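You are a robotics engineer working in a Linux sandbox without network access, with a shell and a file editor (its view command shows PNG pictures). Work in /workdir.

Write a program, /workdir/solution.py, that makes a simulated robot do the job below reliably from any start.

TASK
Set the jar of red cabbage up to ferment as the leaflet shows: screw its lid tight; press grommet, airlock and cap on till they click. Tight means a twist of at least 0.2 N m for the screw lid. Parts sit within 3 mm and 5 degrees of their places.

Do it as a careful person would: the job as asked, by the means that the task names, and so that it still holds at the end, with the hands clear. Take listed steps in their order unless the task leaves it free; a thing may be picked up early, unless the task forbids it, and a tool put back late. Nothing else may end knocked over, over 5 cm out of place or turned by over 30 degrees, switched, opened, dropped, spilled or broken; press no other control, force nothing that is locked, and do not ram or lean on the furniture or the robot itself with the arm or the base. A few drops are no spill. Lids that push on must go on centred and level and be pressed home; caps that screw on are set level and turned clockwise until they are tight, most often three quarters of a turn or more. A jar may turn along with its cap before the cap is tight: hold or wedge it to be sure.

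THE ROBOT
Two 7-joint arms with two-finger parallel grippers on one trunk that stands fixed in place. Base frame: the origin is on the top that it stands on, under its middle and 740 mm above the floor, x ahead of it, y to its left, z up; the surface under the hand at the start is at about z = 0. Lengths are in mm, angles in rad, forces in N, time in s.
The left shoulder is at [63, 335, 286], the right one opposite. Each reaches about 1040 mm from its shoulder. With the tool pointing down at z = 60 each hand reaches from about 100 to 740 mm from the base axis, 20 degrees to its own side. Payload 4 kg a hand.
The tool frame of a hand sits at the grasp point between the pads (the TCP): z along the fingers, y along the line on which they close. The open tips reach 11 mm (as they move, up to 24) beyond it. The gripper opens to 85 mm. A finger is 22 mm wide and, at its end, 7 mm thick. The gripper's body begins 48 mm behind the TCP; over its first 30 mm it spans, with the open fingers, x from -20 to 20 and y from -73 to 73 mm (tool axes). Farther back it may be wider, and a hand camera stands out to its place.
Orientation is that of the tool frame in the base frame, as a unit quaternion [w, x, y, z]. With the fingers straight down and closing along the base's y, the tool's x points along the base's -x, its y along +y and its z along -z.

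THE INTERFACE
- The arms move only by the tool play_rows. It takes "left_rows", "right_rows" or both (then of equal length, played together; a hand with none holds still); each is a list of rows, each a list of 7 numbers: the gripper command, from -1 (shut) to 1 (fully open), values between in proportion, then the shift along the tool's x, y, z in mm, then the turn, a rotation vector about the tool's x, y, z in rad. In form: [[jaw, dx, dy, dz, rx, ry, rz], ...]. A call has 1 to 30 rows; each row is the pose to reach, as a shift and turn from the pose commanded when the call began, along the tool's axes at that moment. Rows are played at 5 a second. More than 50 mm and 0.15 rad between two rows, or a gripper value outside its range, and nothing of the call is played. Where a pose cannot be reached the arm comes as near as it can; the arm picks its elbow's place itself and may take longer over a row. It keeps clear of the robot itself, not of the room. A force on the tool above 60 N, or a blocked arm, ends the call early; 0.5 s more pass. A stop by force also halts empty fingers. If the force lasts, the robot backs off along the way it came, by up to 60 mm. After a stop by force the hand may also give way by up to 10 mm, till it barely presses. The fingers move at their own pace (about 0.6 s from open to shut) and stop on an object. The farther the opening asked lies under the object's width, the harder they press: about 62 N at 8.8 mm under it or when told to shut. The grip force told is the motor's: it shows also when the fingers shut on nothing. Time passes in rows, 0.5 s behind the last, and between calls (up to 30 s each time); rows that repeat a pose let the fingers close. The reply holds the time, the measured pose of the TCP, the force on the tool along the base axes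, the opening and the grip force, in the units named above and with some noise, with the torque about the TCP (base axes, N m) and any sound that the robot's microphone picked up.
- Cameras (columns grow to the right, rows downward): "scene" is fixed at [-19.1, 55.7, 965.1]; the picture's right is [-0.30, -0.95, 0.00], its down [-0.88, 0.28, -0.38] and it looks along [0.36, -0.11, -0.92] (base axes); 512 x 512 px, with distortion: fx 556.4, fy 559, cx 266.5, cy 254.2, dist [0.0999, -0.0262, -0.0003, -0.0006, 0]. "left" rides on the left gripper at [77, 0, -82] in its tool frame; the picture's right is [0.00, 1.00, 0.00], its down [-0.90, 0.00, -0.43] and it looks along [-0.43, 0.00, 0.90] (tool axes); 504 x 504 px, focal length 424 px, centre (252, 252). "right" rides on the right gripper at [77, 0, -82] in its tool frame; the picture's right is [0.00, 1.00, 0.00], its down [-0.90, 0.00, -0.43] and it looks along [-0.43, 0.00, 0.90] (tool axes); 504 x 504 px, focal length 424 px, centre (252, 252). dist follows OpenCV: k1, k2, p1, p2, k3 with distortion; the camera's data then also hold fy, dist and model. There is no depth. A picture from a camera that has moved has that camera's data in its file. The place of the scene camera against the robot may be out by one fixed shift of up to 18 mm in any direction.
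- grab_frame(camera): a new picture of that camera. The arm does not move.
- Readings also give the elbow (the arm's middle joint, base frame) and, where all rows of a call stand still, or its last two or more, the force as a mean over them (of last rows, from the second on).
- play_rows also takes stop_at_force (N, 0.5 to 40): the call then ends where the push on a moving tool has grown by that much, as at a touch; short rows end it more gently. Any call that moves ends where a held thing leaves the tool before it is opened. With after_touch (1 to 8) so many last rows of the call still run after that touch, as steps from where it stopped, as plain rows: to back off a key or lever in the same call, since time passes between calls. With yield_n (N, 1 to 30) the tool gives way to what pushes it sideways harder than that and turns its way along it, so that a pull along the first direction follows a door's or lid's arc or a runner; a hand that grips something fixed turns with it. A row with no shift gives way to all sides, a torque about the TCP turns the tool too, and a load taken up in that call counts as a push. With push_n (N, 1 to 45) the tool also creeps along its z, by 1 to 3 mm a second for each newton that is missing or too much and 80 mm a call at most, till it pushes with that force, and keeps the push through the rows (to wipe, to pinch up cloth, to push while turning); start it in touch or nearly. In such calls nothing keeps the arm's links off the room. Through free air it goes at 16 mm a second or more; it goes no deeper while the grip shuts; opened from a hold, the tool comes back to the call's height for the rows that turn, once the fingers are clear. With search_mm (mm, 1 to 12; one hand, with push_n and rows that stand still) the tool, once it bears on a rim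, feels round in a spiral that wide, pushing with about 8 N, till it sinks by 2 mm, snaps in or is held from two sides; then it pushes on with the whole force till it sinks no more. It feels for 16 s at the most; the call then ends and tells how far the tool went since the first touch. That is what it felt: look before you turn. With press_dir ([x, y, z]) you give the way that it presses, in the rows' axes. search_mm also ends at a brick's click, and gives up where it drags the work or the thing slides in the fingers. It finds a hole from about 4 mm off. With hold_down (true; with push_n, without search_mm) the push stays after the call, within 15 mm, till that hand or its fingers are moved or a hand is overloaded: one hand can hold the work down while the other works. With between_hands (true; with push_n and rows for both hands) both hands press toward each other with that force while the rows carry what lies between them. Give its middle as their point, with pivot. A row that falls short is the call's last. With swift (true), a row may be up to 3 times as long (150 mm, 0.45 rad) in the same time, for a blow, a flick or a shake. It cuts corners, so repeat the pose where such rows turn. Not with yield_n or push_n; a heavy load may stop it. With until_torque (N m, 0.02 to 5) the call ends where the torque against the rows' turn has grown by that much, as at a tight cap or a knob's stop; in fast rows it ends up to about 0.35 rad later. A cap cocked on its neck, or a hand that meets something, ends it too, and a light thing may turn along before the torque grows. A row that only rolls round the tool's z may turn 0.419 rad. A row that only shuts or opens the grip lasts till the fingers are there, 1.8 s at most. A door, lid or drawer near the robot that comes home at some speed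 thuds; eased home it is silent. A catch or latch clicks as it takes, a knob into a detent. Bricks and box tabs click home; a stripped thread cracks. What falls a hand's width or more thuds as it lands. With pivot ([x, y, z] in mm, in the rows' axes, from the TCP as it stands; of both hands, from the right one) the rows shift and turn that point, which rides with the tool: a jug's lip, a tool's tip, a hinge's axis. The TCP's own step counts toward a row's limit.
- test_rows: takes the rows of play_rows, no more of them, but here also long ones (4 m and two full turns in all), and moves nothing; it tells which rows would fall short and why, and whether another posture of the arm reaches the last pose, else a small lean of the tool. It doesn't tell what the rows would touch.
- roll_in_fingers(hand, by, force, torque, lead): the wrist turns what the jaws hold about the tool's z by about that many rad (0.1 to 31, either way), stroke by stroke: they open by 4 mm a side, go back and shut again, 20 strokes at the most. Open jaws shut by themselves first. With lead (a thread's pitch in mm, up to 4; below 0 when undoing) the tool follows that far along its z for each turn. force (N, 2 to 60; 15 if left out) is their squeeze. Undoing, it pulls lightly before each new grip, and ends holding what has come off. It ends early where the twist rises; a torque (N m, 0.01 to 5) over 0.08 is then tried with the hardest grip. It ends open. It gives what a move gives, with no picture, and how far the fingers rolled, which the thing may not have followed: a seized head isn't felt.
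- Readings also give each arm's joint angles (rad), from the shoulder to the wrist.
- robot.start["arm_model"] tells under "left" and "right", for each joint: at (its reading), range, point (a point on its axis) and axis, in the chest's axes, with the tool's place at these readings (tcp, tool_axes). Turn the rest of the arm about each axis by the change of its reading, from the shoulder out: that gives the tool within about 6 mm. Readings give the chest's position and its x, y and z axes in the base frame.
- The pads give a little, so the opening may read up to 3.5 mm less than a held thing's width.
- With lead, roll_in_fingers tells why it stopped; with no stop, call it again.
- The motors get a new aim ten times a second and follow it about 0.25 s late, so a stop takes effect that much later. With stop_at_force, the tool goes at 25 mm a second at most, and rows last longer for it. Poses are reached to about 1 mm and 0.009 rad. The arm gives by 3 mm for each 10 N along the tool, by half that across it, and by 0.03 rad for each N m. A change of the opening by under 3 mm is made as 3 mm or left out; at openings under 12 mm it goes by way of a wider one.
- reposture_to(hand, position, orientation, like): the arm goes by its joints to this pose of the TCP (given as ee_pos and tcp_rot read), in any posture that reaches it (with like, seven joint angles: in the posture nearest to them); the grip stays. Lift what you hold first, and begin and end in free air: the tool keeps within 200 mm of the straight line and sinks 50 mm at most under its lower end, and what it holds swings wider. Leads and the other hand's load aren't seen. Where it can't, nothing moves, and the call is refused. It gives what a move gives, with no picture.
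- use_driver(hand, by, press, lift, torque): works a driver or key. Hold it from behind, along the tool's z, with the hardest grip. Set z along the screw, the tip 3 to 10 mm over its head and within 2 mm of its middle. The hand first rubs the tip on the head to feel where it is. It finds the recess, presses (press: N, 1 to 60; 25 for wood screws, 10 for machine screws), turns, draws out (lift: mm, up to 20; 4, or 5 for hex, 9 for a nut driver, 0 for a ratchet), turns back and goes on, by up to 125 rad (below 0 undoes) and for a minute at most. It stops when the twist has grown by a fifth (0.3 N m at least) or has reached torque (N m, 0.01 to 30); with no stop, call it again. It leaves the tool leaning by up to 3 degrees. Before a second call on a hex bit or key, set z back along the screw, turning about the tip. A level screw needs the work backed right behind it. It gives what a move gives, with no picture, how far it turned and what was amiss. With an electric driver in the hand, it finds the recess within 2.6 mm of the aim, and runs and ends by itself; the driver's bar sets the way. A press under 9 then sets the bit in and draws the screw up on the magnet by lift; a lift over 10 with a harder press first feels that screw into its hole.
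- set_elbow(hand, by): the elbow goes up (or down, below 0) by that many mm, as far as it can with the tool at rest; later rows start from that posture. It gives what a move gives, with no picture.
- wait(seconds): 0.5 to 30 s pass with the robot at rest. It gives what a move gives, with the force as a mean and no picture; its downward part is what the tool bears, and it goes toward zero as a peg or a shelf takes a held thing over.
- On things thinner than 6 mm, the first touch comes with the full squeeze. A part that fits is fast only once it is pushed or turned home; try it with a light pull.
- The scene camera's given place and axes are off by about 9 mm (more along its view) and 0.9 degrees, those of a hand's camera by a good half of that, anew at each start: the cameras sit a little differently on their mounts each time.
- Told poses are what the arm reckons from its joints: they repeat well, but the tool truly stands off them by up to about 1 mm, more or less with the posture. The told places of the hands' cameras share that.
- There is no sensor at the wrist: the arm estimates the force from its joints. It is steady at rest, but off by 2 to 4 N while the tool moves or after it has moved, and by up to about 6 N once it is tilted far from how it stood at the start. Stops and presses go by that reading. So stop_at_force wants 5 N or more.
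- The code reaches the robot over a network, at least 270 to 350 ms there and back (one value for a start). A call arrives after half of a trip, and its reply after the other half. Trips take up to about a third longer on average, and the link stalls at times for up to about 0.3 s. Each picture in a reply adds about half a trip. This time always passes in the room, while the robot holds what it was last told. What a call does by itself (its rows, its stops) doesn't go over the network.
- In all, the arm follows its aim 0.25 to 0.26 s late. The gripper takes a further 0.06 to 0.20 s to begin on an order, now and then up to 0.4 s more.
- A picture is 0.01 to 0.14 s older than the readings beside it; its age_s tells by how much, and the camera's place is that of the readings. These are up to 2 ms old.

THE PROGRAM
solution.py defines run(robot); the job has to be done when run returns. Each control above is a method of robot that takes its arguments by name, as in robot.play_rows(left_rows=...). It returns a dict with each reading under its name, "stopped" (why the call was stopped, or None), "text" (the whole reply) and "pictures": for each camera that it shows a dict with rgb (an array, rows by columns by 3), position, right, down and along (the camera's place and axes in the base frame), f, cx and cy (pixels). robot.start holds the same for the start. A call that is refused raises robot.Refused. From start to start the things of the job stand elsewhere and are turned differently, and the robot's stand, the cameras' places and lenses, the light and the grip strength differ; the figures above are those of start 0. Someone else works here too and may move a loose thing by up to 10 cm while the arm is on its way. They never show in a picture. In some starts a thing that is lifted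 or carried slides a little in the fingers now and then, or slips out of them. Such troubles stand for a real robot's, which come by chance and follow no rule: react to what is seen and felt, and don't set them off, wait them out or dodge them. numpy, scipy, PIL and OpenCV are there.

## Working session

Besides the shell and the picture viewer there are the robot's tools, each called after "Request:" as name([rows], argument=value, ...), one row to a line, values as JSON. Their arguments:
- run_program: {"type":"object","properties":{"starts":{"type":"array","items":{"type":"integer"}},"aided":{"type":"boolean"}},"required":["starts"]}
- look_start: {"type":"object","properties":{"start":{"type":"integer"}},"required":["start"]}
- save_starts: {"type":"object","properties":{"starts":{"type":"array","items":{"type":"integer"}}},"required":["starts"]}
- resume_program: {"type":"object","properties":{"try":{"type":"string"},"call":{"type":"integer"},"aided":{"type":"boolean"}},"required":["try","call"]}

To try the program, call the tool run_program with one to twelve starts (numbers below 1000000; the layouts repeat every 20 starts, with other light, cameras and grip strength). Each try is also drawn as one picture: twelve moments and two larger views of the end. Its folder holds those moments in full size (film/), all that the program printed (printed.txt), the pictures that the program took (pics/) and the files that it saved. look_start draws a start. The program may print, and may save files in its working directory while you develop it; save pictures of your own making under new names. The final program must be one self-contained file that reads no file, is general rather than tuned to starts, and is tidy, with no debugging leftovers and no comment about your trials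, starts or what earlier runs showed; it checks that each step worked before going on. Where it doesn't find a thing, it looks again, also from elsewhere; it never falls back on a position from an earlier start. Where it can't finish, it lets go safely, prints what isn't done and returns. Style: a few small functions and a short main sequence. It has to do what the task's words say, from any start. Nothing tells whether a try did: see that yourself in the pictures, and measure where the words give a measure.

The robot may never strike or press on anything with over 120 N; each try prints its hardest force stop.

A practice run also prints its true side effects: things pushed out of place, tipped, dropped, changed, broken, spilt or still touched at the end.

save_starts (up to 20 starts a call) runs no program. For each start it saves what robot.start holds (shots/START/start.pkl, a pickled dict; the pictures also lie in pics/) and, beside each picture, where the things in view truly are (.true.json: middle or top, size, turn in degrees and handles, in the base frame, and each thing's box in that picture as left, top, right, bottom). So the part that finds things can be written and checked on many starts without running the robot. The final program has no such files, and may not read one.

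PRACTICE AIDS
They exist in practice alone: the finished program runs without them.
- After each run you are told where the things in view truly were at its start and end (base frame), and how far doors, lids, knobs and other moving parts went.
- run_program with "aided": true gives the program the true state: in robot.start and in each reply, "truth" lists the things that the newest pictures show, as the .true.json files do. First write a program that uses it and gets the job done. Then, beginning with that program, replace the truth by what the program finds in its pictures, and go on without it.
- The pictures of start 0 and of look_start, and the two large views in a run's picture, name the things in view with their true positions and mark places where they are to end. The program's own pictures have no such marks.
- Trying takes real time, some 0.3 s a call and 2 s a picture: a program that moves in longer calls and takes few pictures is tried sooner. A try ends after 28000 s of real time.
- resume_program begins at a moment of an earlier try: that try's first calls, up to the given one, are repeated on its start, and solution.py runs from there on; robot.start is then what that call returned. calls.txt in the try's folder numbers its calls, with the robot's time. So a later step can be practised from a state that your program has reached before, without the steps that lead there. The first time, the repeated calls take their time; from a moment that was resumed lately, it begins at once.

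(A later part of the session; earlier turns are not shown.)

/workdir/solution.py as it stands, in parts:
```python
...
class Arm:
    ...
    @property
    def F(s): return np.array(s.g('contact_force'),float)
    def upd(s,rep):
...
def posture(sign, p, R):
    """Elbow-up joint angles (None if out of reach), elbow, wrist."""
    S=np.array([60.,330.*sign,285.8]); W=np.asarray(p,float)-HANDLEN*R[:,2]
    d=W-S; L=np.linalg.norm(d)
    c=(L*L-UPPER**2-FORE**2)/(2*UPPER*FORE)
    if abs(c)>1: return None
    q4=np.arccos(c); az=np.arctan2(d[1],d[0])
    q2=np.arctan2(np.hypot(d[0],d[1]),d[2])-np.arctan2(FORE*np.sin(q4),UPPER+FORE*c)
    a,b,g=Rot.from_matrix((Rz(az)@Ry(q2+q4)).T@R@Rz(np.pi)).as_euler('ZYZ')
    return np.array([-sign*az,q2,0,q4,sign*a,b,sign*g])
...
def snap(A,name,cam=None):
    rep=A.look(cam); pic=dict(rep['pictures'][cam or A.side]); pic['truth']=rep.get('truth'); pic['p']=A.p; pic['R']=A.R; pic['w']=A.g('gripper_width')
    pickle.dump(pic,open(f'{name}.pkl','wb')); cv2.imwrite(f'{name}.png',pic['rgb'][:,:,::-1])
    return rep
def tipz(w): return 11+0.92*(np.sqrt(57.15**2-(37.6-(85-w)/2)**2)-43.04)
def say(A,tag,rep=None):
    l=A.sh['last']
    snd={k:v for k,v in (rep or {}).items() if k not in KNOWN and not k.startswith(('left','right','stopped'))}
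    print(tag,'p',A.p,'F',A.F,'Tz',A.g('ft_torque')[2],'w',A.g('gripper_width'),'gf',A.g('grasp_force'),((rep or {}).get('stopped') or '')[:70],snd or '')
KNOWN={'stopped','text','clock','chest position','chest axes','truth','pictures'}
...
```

View /workdir/tmp/m.png

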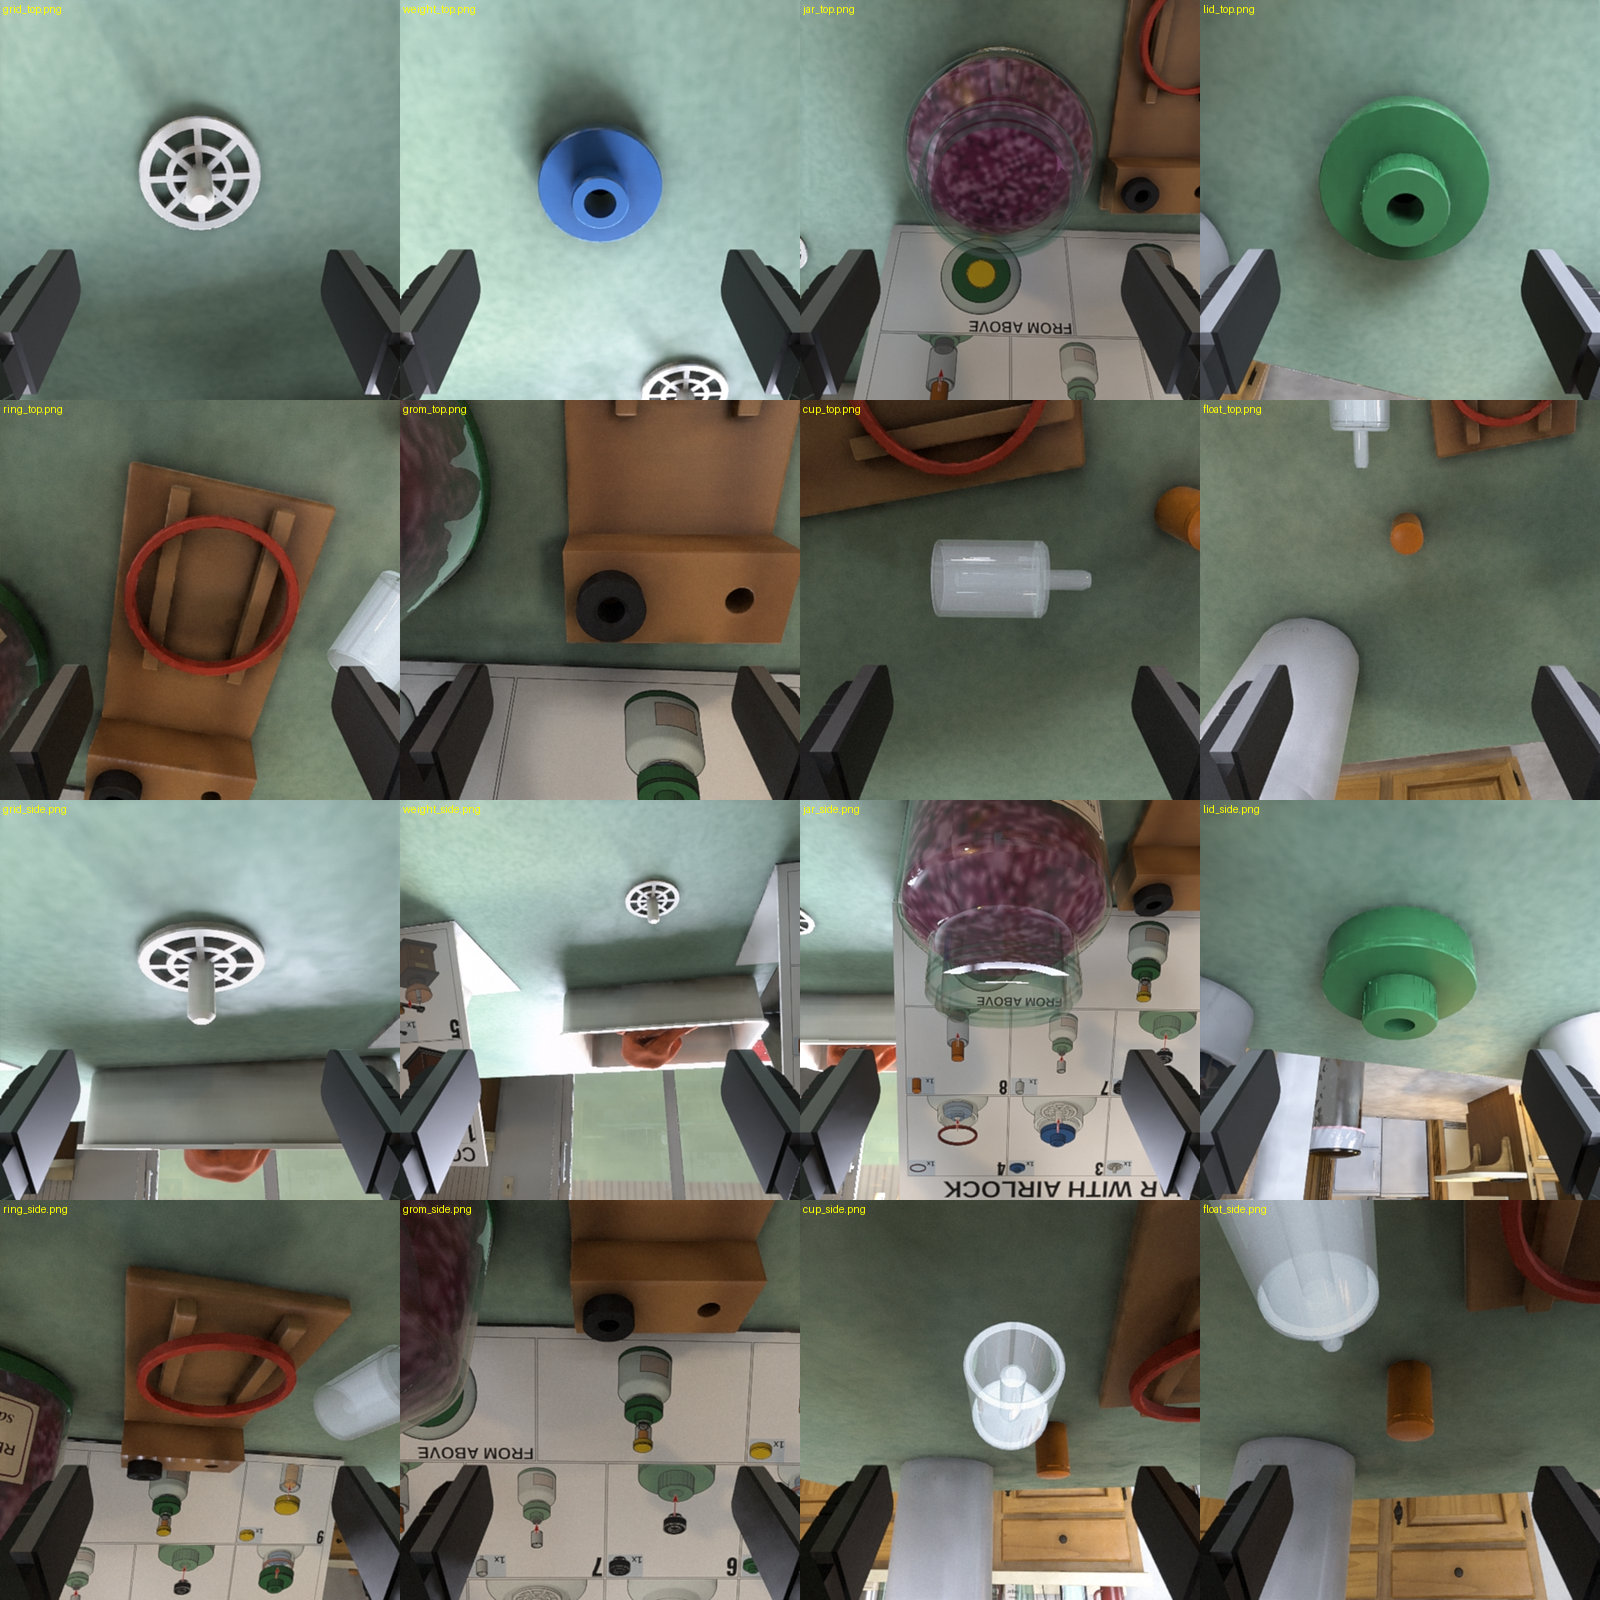

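```bash
cd /workdir && ls runs/016_start0/film runs/015_start0/film; python3 -c "
from PIL import Image
import glob
for f in sorted(glob.glob('runs/016_start0/film/*')): 
    try: print(f, Image.open(f).size)
    except Exception as e: print(f,e)
"; python3 - <<'E'
import json,glob,numpy as np
for s in range(20):
    T={}
    for f in glob.glob(f'/workdir/shots/{s}/pics/*.true.json'):
        d=json.load(open(f)); d=d if isinstance(d,list) else d.get('things',d)
        for t in d: T[t['name']]=t
    mine=['jar of red cabbage','press grid','stoneware weight','screw lid','airlock cup','float','airlock cap','grommet','sealing ring']
    oth=[k for k in T if k not in mine+['drying rest'] and 'centre' in T[k] and 'leaflet_a' not in k]
    best=[]
    for k in oth:
        for m in mine:
            if m in T: best.append((round(np.hypot(*(np.array(T[k]['centre'][:2])-T[m]['centre'][:2]))-max(T[k]['size'][:2])/2),k,m))
    print(s,sorted(best)[:2])
E
```

```text
runs/015_start0/film:
00_316s.png
01_316s.png
02_333s.png
03_333s.png
04_354s.png
05_354s.png
06_373s.png
07_373s.png
08_393s.png
09_393s.png
10_406s.png
11_406s.png

runs/016_start0/film:
00_377s.png
01_397s.png
02_397s.png
03_419s.png
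04_419s.png
05_441s.png
06_441s.png
07_466s.png
08_466s.png
09_492s.png
10_492s.png
11_496s.png
runs/016_start0/film/00_377s.png (640, 400)
runs/016_start0/film/01_397s.png (640, 400)
runs/016_start0/film/02_397s.png (640, 400)
runs/016_start0/film/03_419s.png (640, 400)
runs/016_start0/film/04_419s.png (640, 400)
runs/016_start0/film/05_441s.png (640, 400)
runs/016_start0/film/06_441s.png (640, 400)
runs/016_start0/film/07_466s.png (640, 400)
runs/016_start0/film/08_466s.png (640, 400)
runs/016_start0/film/09_492s.png (640, 400)
runs/016_start0/film/10_492s.png (640, 400)
runs/016_start0/film/11_496s.png (640, 400)
0 [(158, 'leaflet', 'float'), (165, 'new burr', 'stoneware weight')]
1 [(146, 'leaflet', 'grommet'), (252, 'leaflet', 'sealing ring')]
2 [(127, 'new burr', 'stoneware weight'), (146, 'leaflet', 'grommet')]
3 [(147, 'leaflet', 'grommet'), (196, 'knurled nut', 'stoneware weight')]Traceback (most recent call last):
  File "<stdin>", line 12, in <module>
KeyError: 'size'
```

View /workdir/runs/016_start0/film.png

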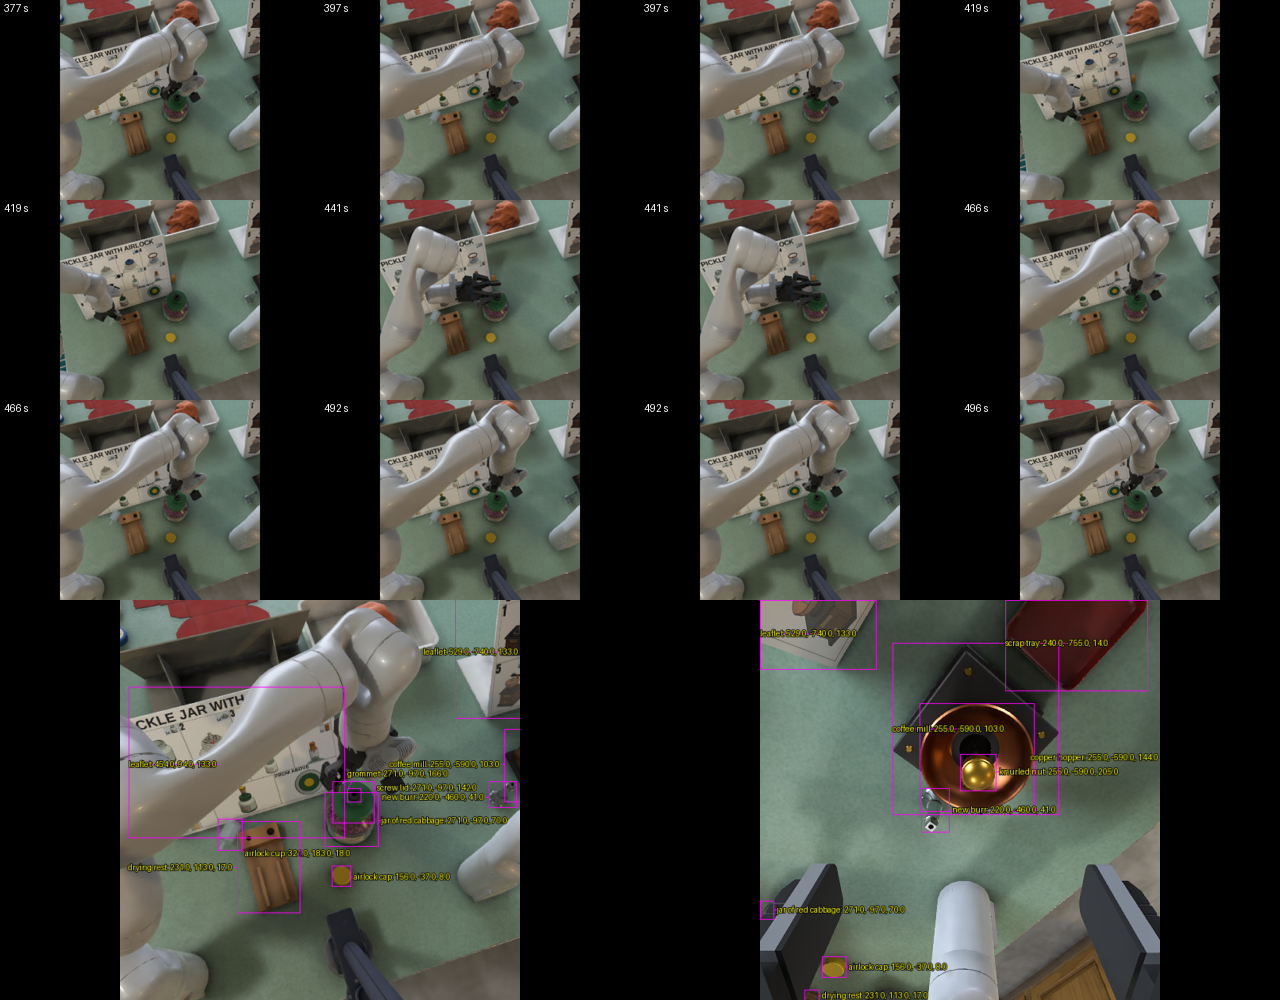

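```bash
cd /workdir && python3 - <<'E'
from PIL import Image
a=Image.open('runs/016_start0/film/05_441s.png').crop((140,20,380,260)).resize((720,720),Image.LANCZOS)
b=Image.open('runs/016_start0/film/08_466s.png').crop((260,20,500,260)).resize((720,720),Image.LANCZOS)
c=Image.open('shots/3/pics/000_scene.png').resize((720,720),Image.LANCZOS)
M=Image.new('RGB',(2160,720)); M.paste(a,(0,0)); M.paste(b,(720,0)); M.paste(c,(1440,0)); M.save('tmp/m.png')
E
python3 - <<'E'
import json,glob,numpy as np
for s in range(20):
    T={}
    for f in glob.glob(f'/workdir/shots/{s}/pics/*.true.json'):
        d=json.load(open(f)); d=d if isinstance(d,list) else d.get('things',d)
        for t in d: T[t['name']]=t
    mine=['jar of red cabbage','press grid','stoneware weight','screw lid','airlock cup','float','airlock cap','grommet','sealing ring']
    oth=[k for k in T if k not in mine+['drying rest'] and 'size' in T[k] and 'leaflet' not in k]
    best=[]
    for k in oth:
        for m in mine:
            if m in T: best.append((round(np.hypot(*(np.array(T[k]['centre'][:2])-T[m]['centre'][:2]))-min(T[k]['size'][:2])/2),k,m))
    print(s,sorted(best)[:1])
E
```

```text
0 [(165, 'new burr', 'stoneware weight')]
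1 []
2 [(127, 'new burr', 'stoneware weight')]
3 [(196, 'knurled nut', 'stoneware weight')]
4 [(221, 'enamel basin', 'stoneware weight')]
5 []
6 []
7 []
8 [(137, 'new burr', 'screw lid')]
9 []
10 []
11 [(118, 'new burr', 'stoneware weight')]
12 [(193, 'new burr', 'stoneware weight')]
13 []
14 []
15 []
16 []
17 []
18 [(274, 'enamel basin', 'press grid')]
19 [(191, 'enamel basin', 'stoneware weight')]
```

View /workdir/tmp/m.png

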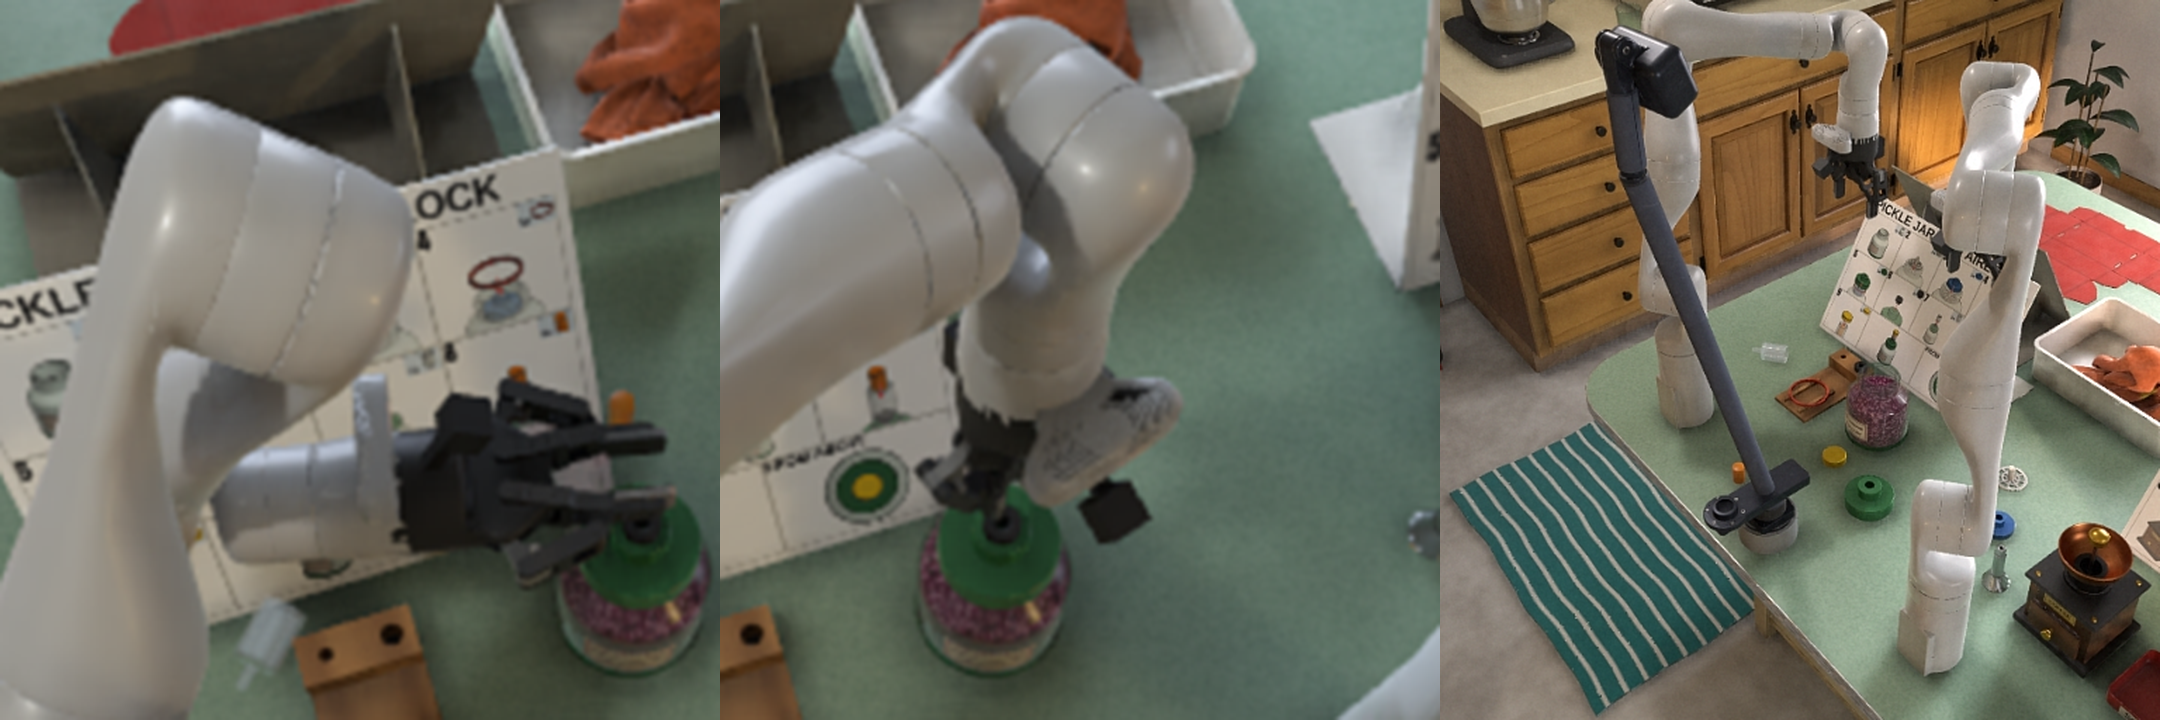

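```bash
cd /workdir && mkdir -p src
cat > src/a_geom.py <<'E'
"""Set a jar of red cabbage up to ferment: grid, weight, ring, lid, grommet, airlock, float, cap.

Lengths are in mm, angles in rad and forces in N, in the base frame unless said otherwise.
"""
from dataclasses import dataclass

import cv2
import numpy as np
from scipy.optimize import least_squares
from scipy.spatial.transform import Rotation

UP = np.array([0.0, 0.0, 1.0])


class Trouble(Exception):
    """A step did not work out."""


# ---------------------------------------------------------------- geometry

def turn(*vector):
    return Rotation.from_rotvec(vector).as_matrix()


def unit(vectors):
    return vectors / np.linalg.norm(vectors, axis=-1, keepdims=True)


def heading(angle):
    return np.array([np.cos(angle), np.sin(angle), 0.0])


def azimuth(vector):
    return np.arctan2(vector[1], vector[0])


def pointing(yaw, lean=0.0):
    """Fingers down with the camera towards yaw; lean tips the wrist away from the camera's side."""
    return turn(0, 0, yaw) @ turn(0, -lean, 0) @ np.diag([1.0, -1.0, -1.0])


def fingertip(opening):
    """How far the fingertips reach beyond the TCP."""
    return 0.92 * np.sqrt(57.15 ** 2 - (opening / 2 - 4.9) ** 2) - 28.6

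E
cat > src/c_arm.py <<'E'

# ---------------------------------------------------------------- arms

UPPER_ARM, FOREARM, WRIST_TO_TCP = 420.8, 314.4, 309.5
JOINT_LIMITS = np.array([3.05, 2.2, 3.05, 2.53, 3.05, 2.04, 3.05])
TRAVEL_HEIGHT = 340.0


class Arm:
    """One arm, its gripper and its camera."""

    def __init__(self, robot, side):
        self.robot, self.side = robot, side
        self.sign = 1 if side == "left" else -1
        self.shoulder = np.array([60.0, 330.0 * self.sign, 285.8])
        self.opening = 85.0
        self.mount_error = np.zeros(6)
        self.read(robot.start)

    def read(self, reply):
        self.pos, quat, self.force, self.torque, self.width, self.joints = (
            np.array(reply[f"{self.side}_{key}"], float) for key in
            ("ee_pos", "tcp_rot", "contact_force", "ft_torque", "gripper_width", "joint angles"))
        self.rot = Rotation.from_quat(np.roll(quat, -1)).as_matrix()
        return reply

    def posture(self, pos, rot):
        """Joint angles, elbow up, for a pose of the tool, and the least margin to a limit."""
        reach = pos - WRIST_TO_TCP * rot[:, 2] - self.shoulder
        bend = (reach @ reach - UPPER_ARM ** 2 - FOREARM ** 2) / (2 * UPPER_ARM * FOREARM)
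        elbow = np.arccos(np.clip(bend, -1, 1))
        lift = np.arctan2(np.hypot(*reach[:2]), reach[2]) - np.arctan2(
            FOREARM * np.sin(elbow), UPPER_ARM + FOREARM * np.cos(elbow))
        wrist = (turn(0, 0, azimuth(reach)) @ turn(0, lift + elbow, 0)).T @ rot @ turn(0, 0, np.pi)
        joints = np.array([-azimuth(reach), lift, 0, elbow, azimuth(wrist[:, 2]), np.arccos(wrist[2, 2]),
                           np.arctan2(wrist[2, 1], -wrist[2, 0])])
        joints[::2] *= self.sign
        return joints, min(np.min(JOINT_LIMITS - np.abs(joints)), elbow - 0.2)

    def play(self, steps, **options):
        """Play rows of a shift and a turn in the tool's axes, at the opening last asked."""
        rows = [[self.opening / 42.5 - 1, *map(float, step)] for step in steps]
        return self.read(self.robot.play_rows(**{f"{self.side}_rows": rows}, **options))

    def shift(self, by, pace=40.0, **options):
        """Go straight by a vector, at most pace mm a row."""
        step = np.r_[self.rot.T @ by, 0, 0, 0]
        count = int(np.clip(np.ceil(np.linalg.norm(by) / pace), 1, 28))
        return self.play([step * min(1, (i + 1) / count) for i in range(count + 1)], **options)

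    def swing(self, pos, rot):
        """Go by the joints to a pose in free air."""
        quat = np.roll(Rotation.from_matrix(rot).as_quat(), 1)
        self.read(self.robot.reposture_to(hand=self.side, position=pos.tolist(), orientation=quat.tolist(),
                                          like=self.posture(pos, rot)[0].tolist()))

    def outward(self, pos, by=0.0):
        """Fingers down, with the camera on the side away from the shoulder and then turned on."""
        return pointing(azimuth(pos - self.shoulder) + by)

    def park(self):
        self.shift(UP * max(0.0, TRAVEL_HEIGHT - self.pos[2]))
        place = np.array([280.0, 600.0 * self.sign, 380.0])
        self.swing(place, self.outward(place))

    def look(self):
        reply = self.read(self.robot.grab_frame(camera=self.side))
        return View(self, reply["pictures"][self.side])

E
cat > dev/s1.py <<'E'
import pickle
def run(robot):
    L, R = Arm(robot, 'left'), Arm(robot, 'right')
    out = []
    R.park()
    for A in (L, R):
        A.shift(UP * max(0.0, TRAVEL_HEIGHT - A.pos[2]))
        p = np.array([290., 130. * A.sign, TRAVEL_HEIGHT])
        for by in np.linspace(-2.6, 2.6, 6):
            A.swing(p, A.outward(p, by))
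            rep = A.read(robot.grab_frame(camera=A.side))
            pic = dict(rep['pictures'][A.side]); pic.update(side=A.side, p=A.pos, R=A.rot, w=A.width, truth=rep.get('truth'))
            out.append(pic)
            if np.linalg.norm(A.pos - p) > 2: print('off', A.side, A.pos, A.joints)
        if A is L: A.park()
    pickle.dump(out, open('survey.pkl', 'wb'))
    print(rep['clock'])
E
cat src/a_geom.py src/c_arm.py dev/s1.py > solution.py && python3 - <<'E'
import sys; sys.path.insert(0,'/workdir'); sys.path.insert(0,'/workdir/dev')
import solution as S, lib0, numpy as np, pickle
class Rb: start=pickle.load(open('/workdir/shots/0/start.pkl','rb'))
print({k:v for k,v in Rb.start.items() if k.startswith('left')})
for side in ('left','right'):
    A=S.Arm(Rb,side); p=np.array([300,50,200.]); R=S.pointing(0.7,0.5)
    print(A.posture(p,R), lib0.posture(A.sign,p,R))
print([ (round(S.fingertip(w),2), round(lib0.tipz(w),2)) for w in (0,20,40,85)])
E
```

```text
{'left_ee_pos': [459.8, 4.6, 393.3], 'left_tcp_rot': [0.0, -0.001, 1.0, 0.0], 'left_contact_force': [0.0, 0.0, 0.0], 'left_ft_torque': [0.0, 0.0, 0.0], 'left_gripper_width': 85.2, 'left_grasp_force': 0.0, 'left_joint angles': [0.492, 0.541, -0.41, 0.892, 0.209, 1.744, 2.328], 'left_elbow': [252.0, 233.9, 648.1]}
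(array([ 1.24589992,  0.38350744,  0.        ,  1.89512623,  0.5189775 ,
        1.11837301, -2.23724128]), np.float64(0.6348737700293492)) [ 1.24589992  0.38350744  0.          1.89512623  0.5189775   1.11837301
 -2.23724128]
(array([ 1.15225852,  0.2193915 , -0.        ,  2.1485097 ,  0.60224484,
        0.37882918, -0.97141691]), np.float64(0.3814903030277197)) [ 1.15225852  0.2193915   0.          2.1485097   0.60224484  0.37882918
 -0.97141691]
[(np.float64(23.78), np.float64(23.79)), (np.float64(23.77), np.float64(23.77)), (np.float64(22.11), np.float64(22.11)), (np.float64(11.0), np.float64(11.0))]
```

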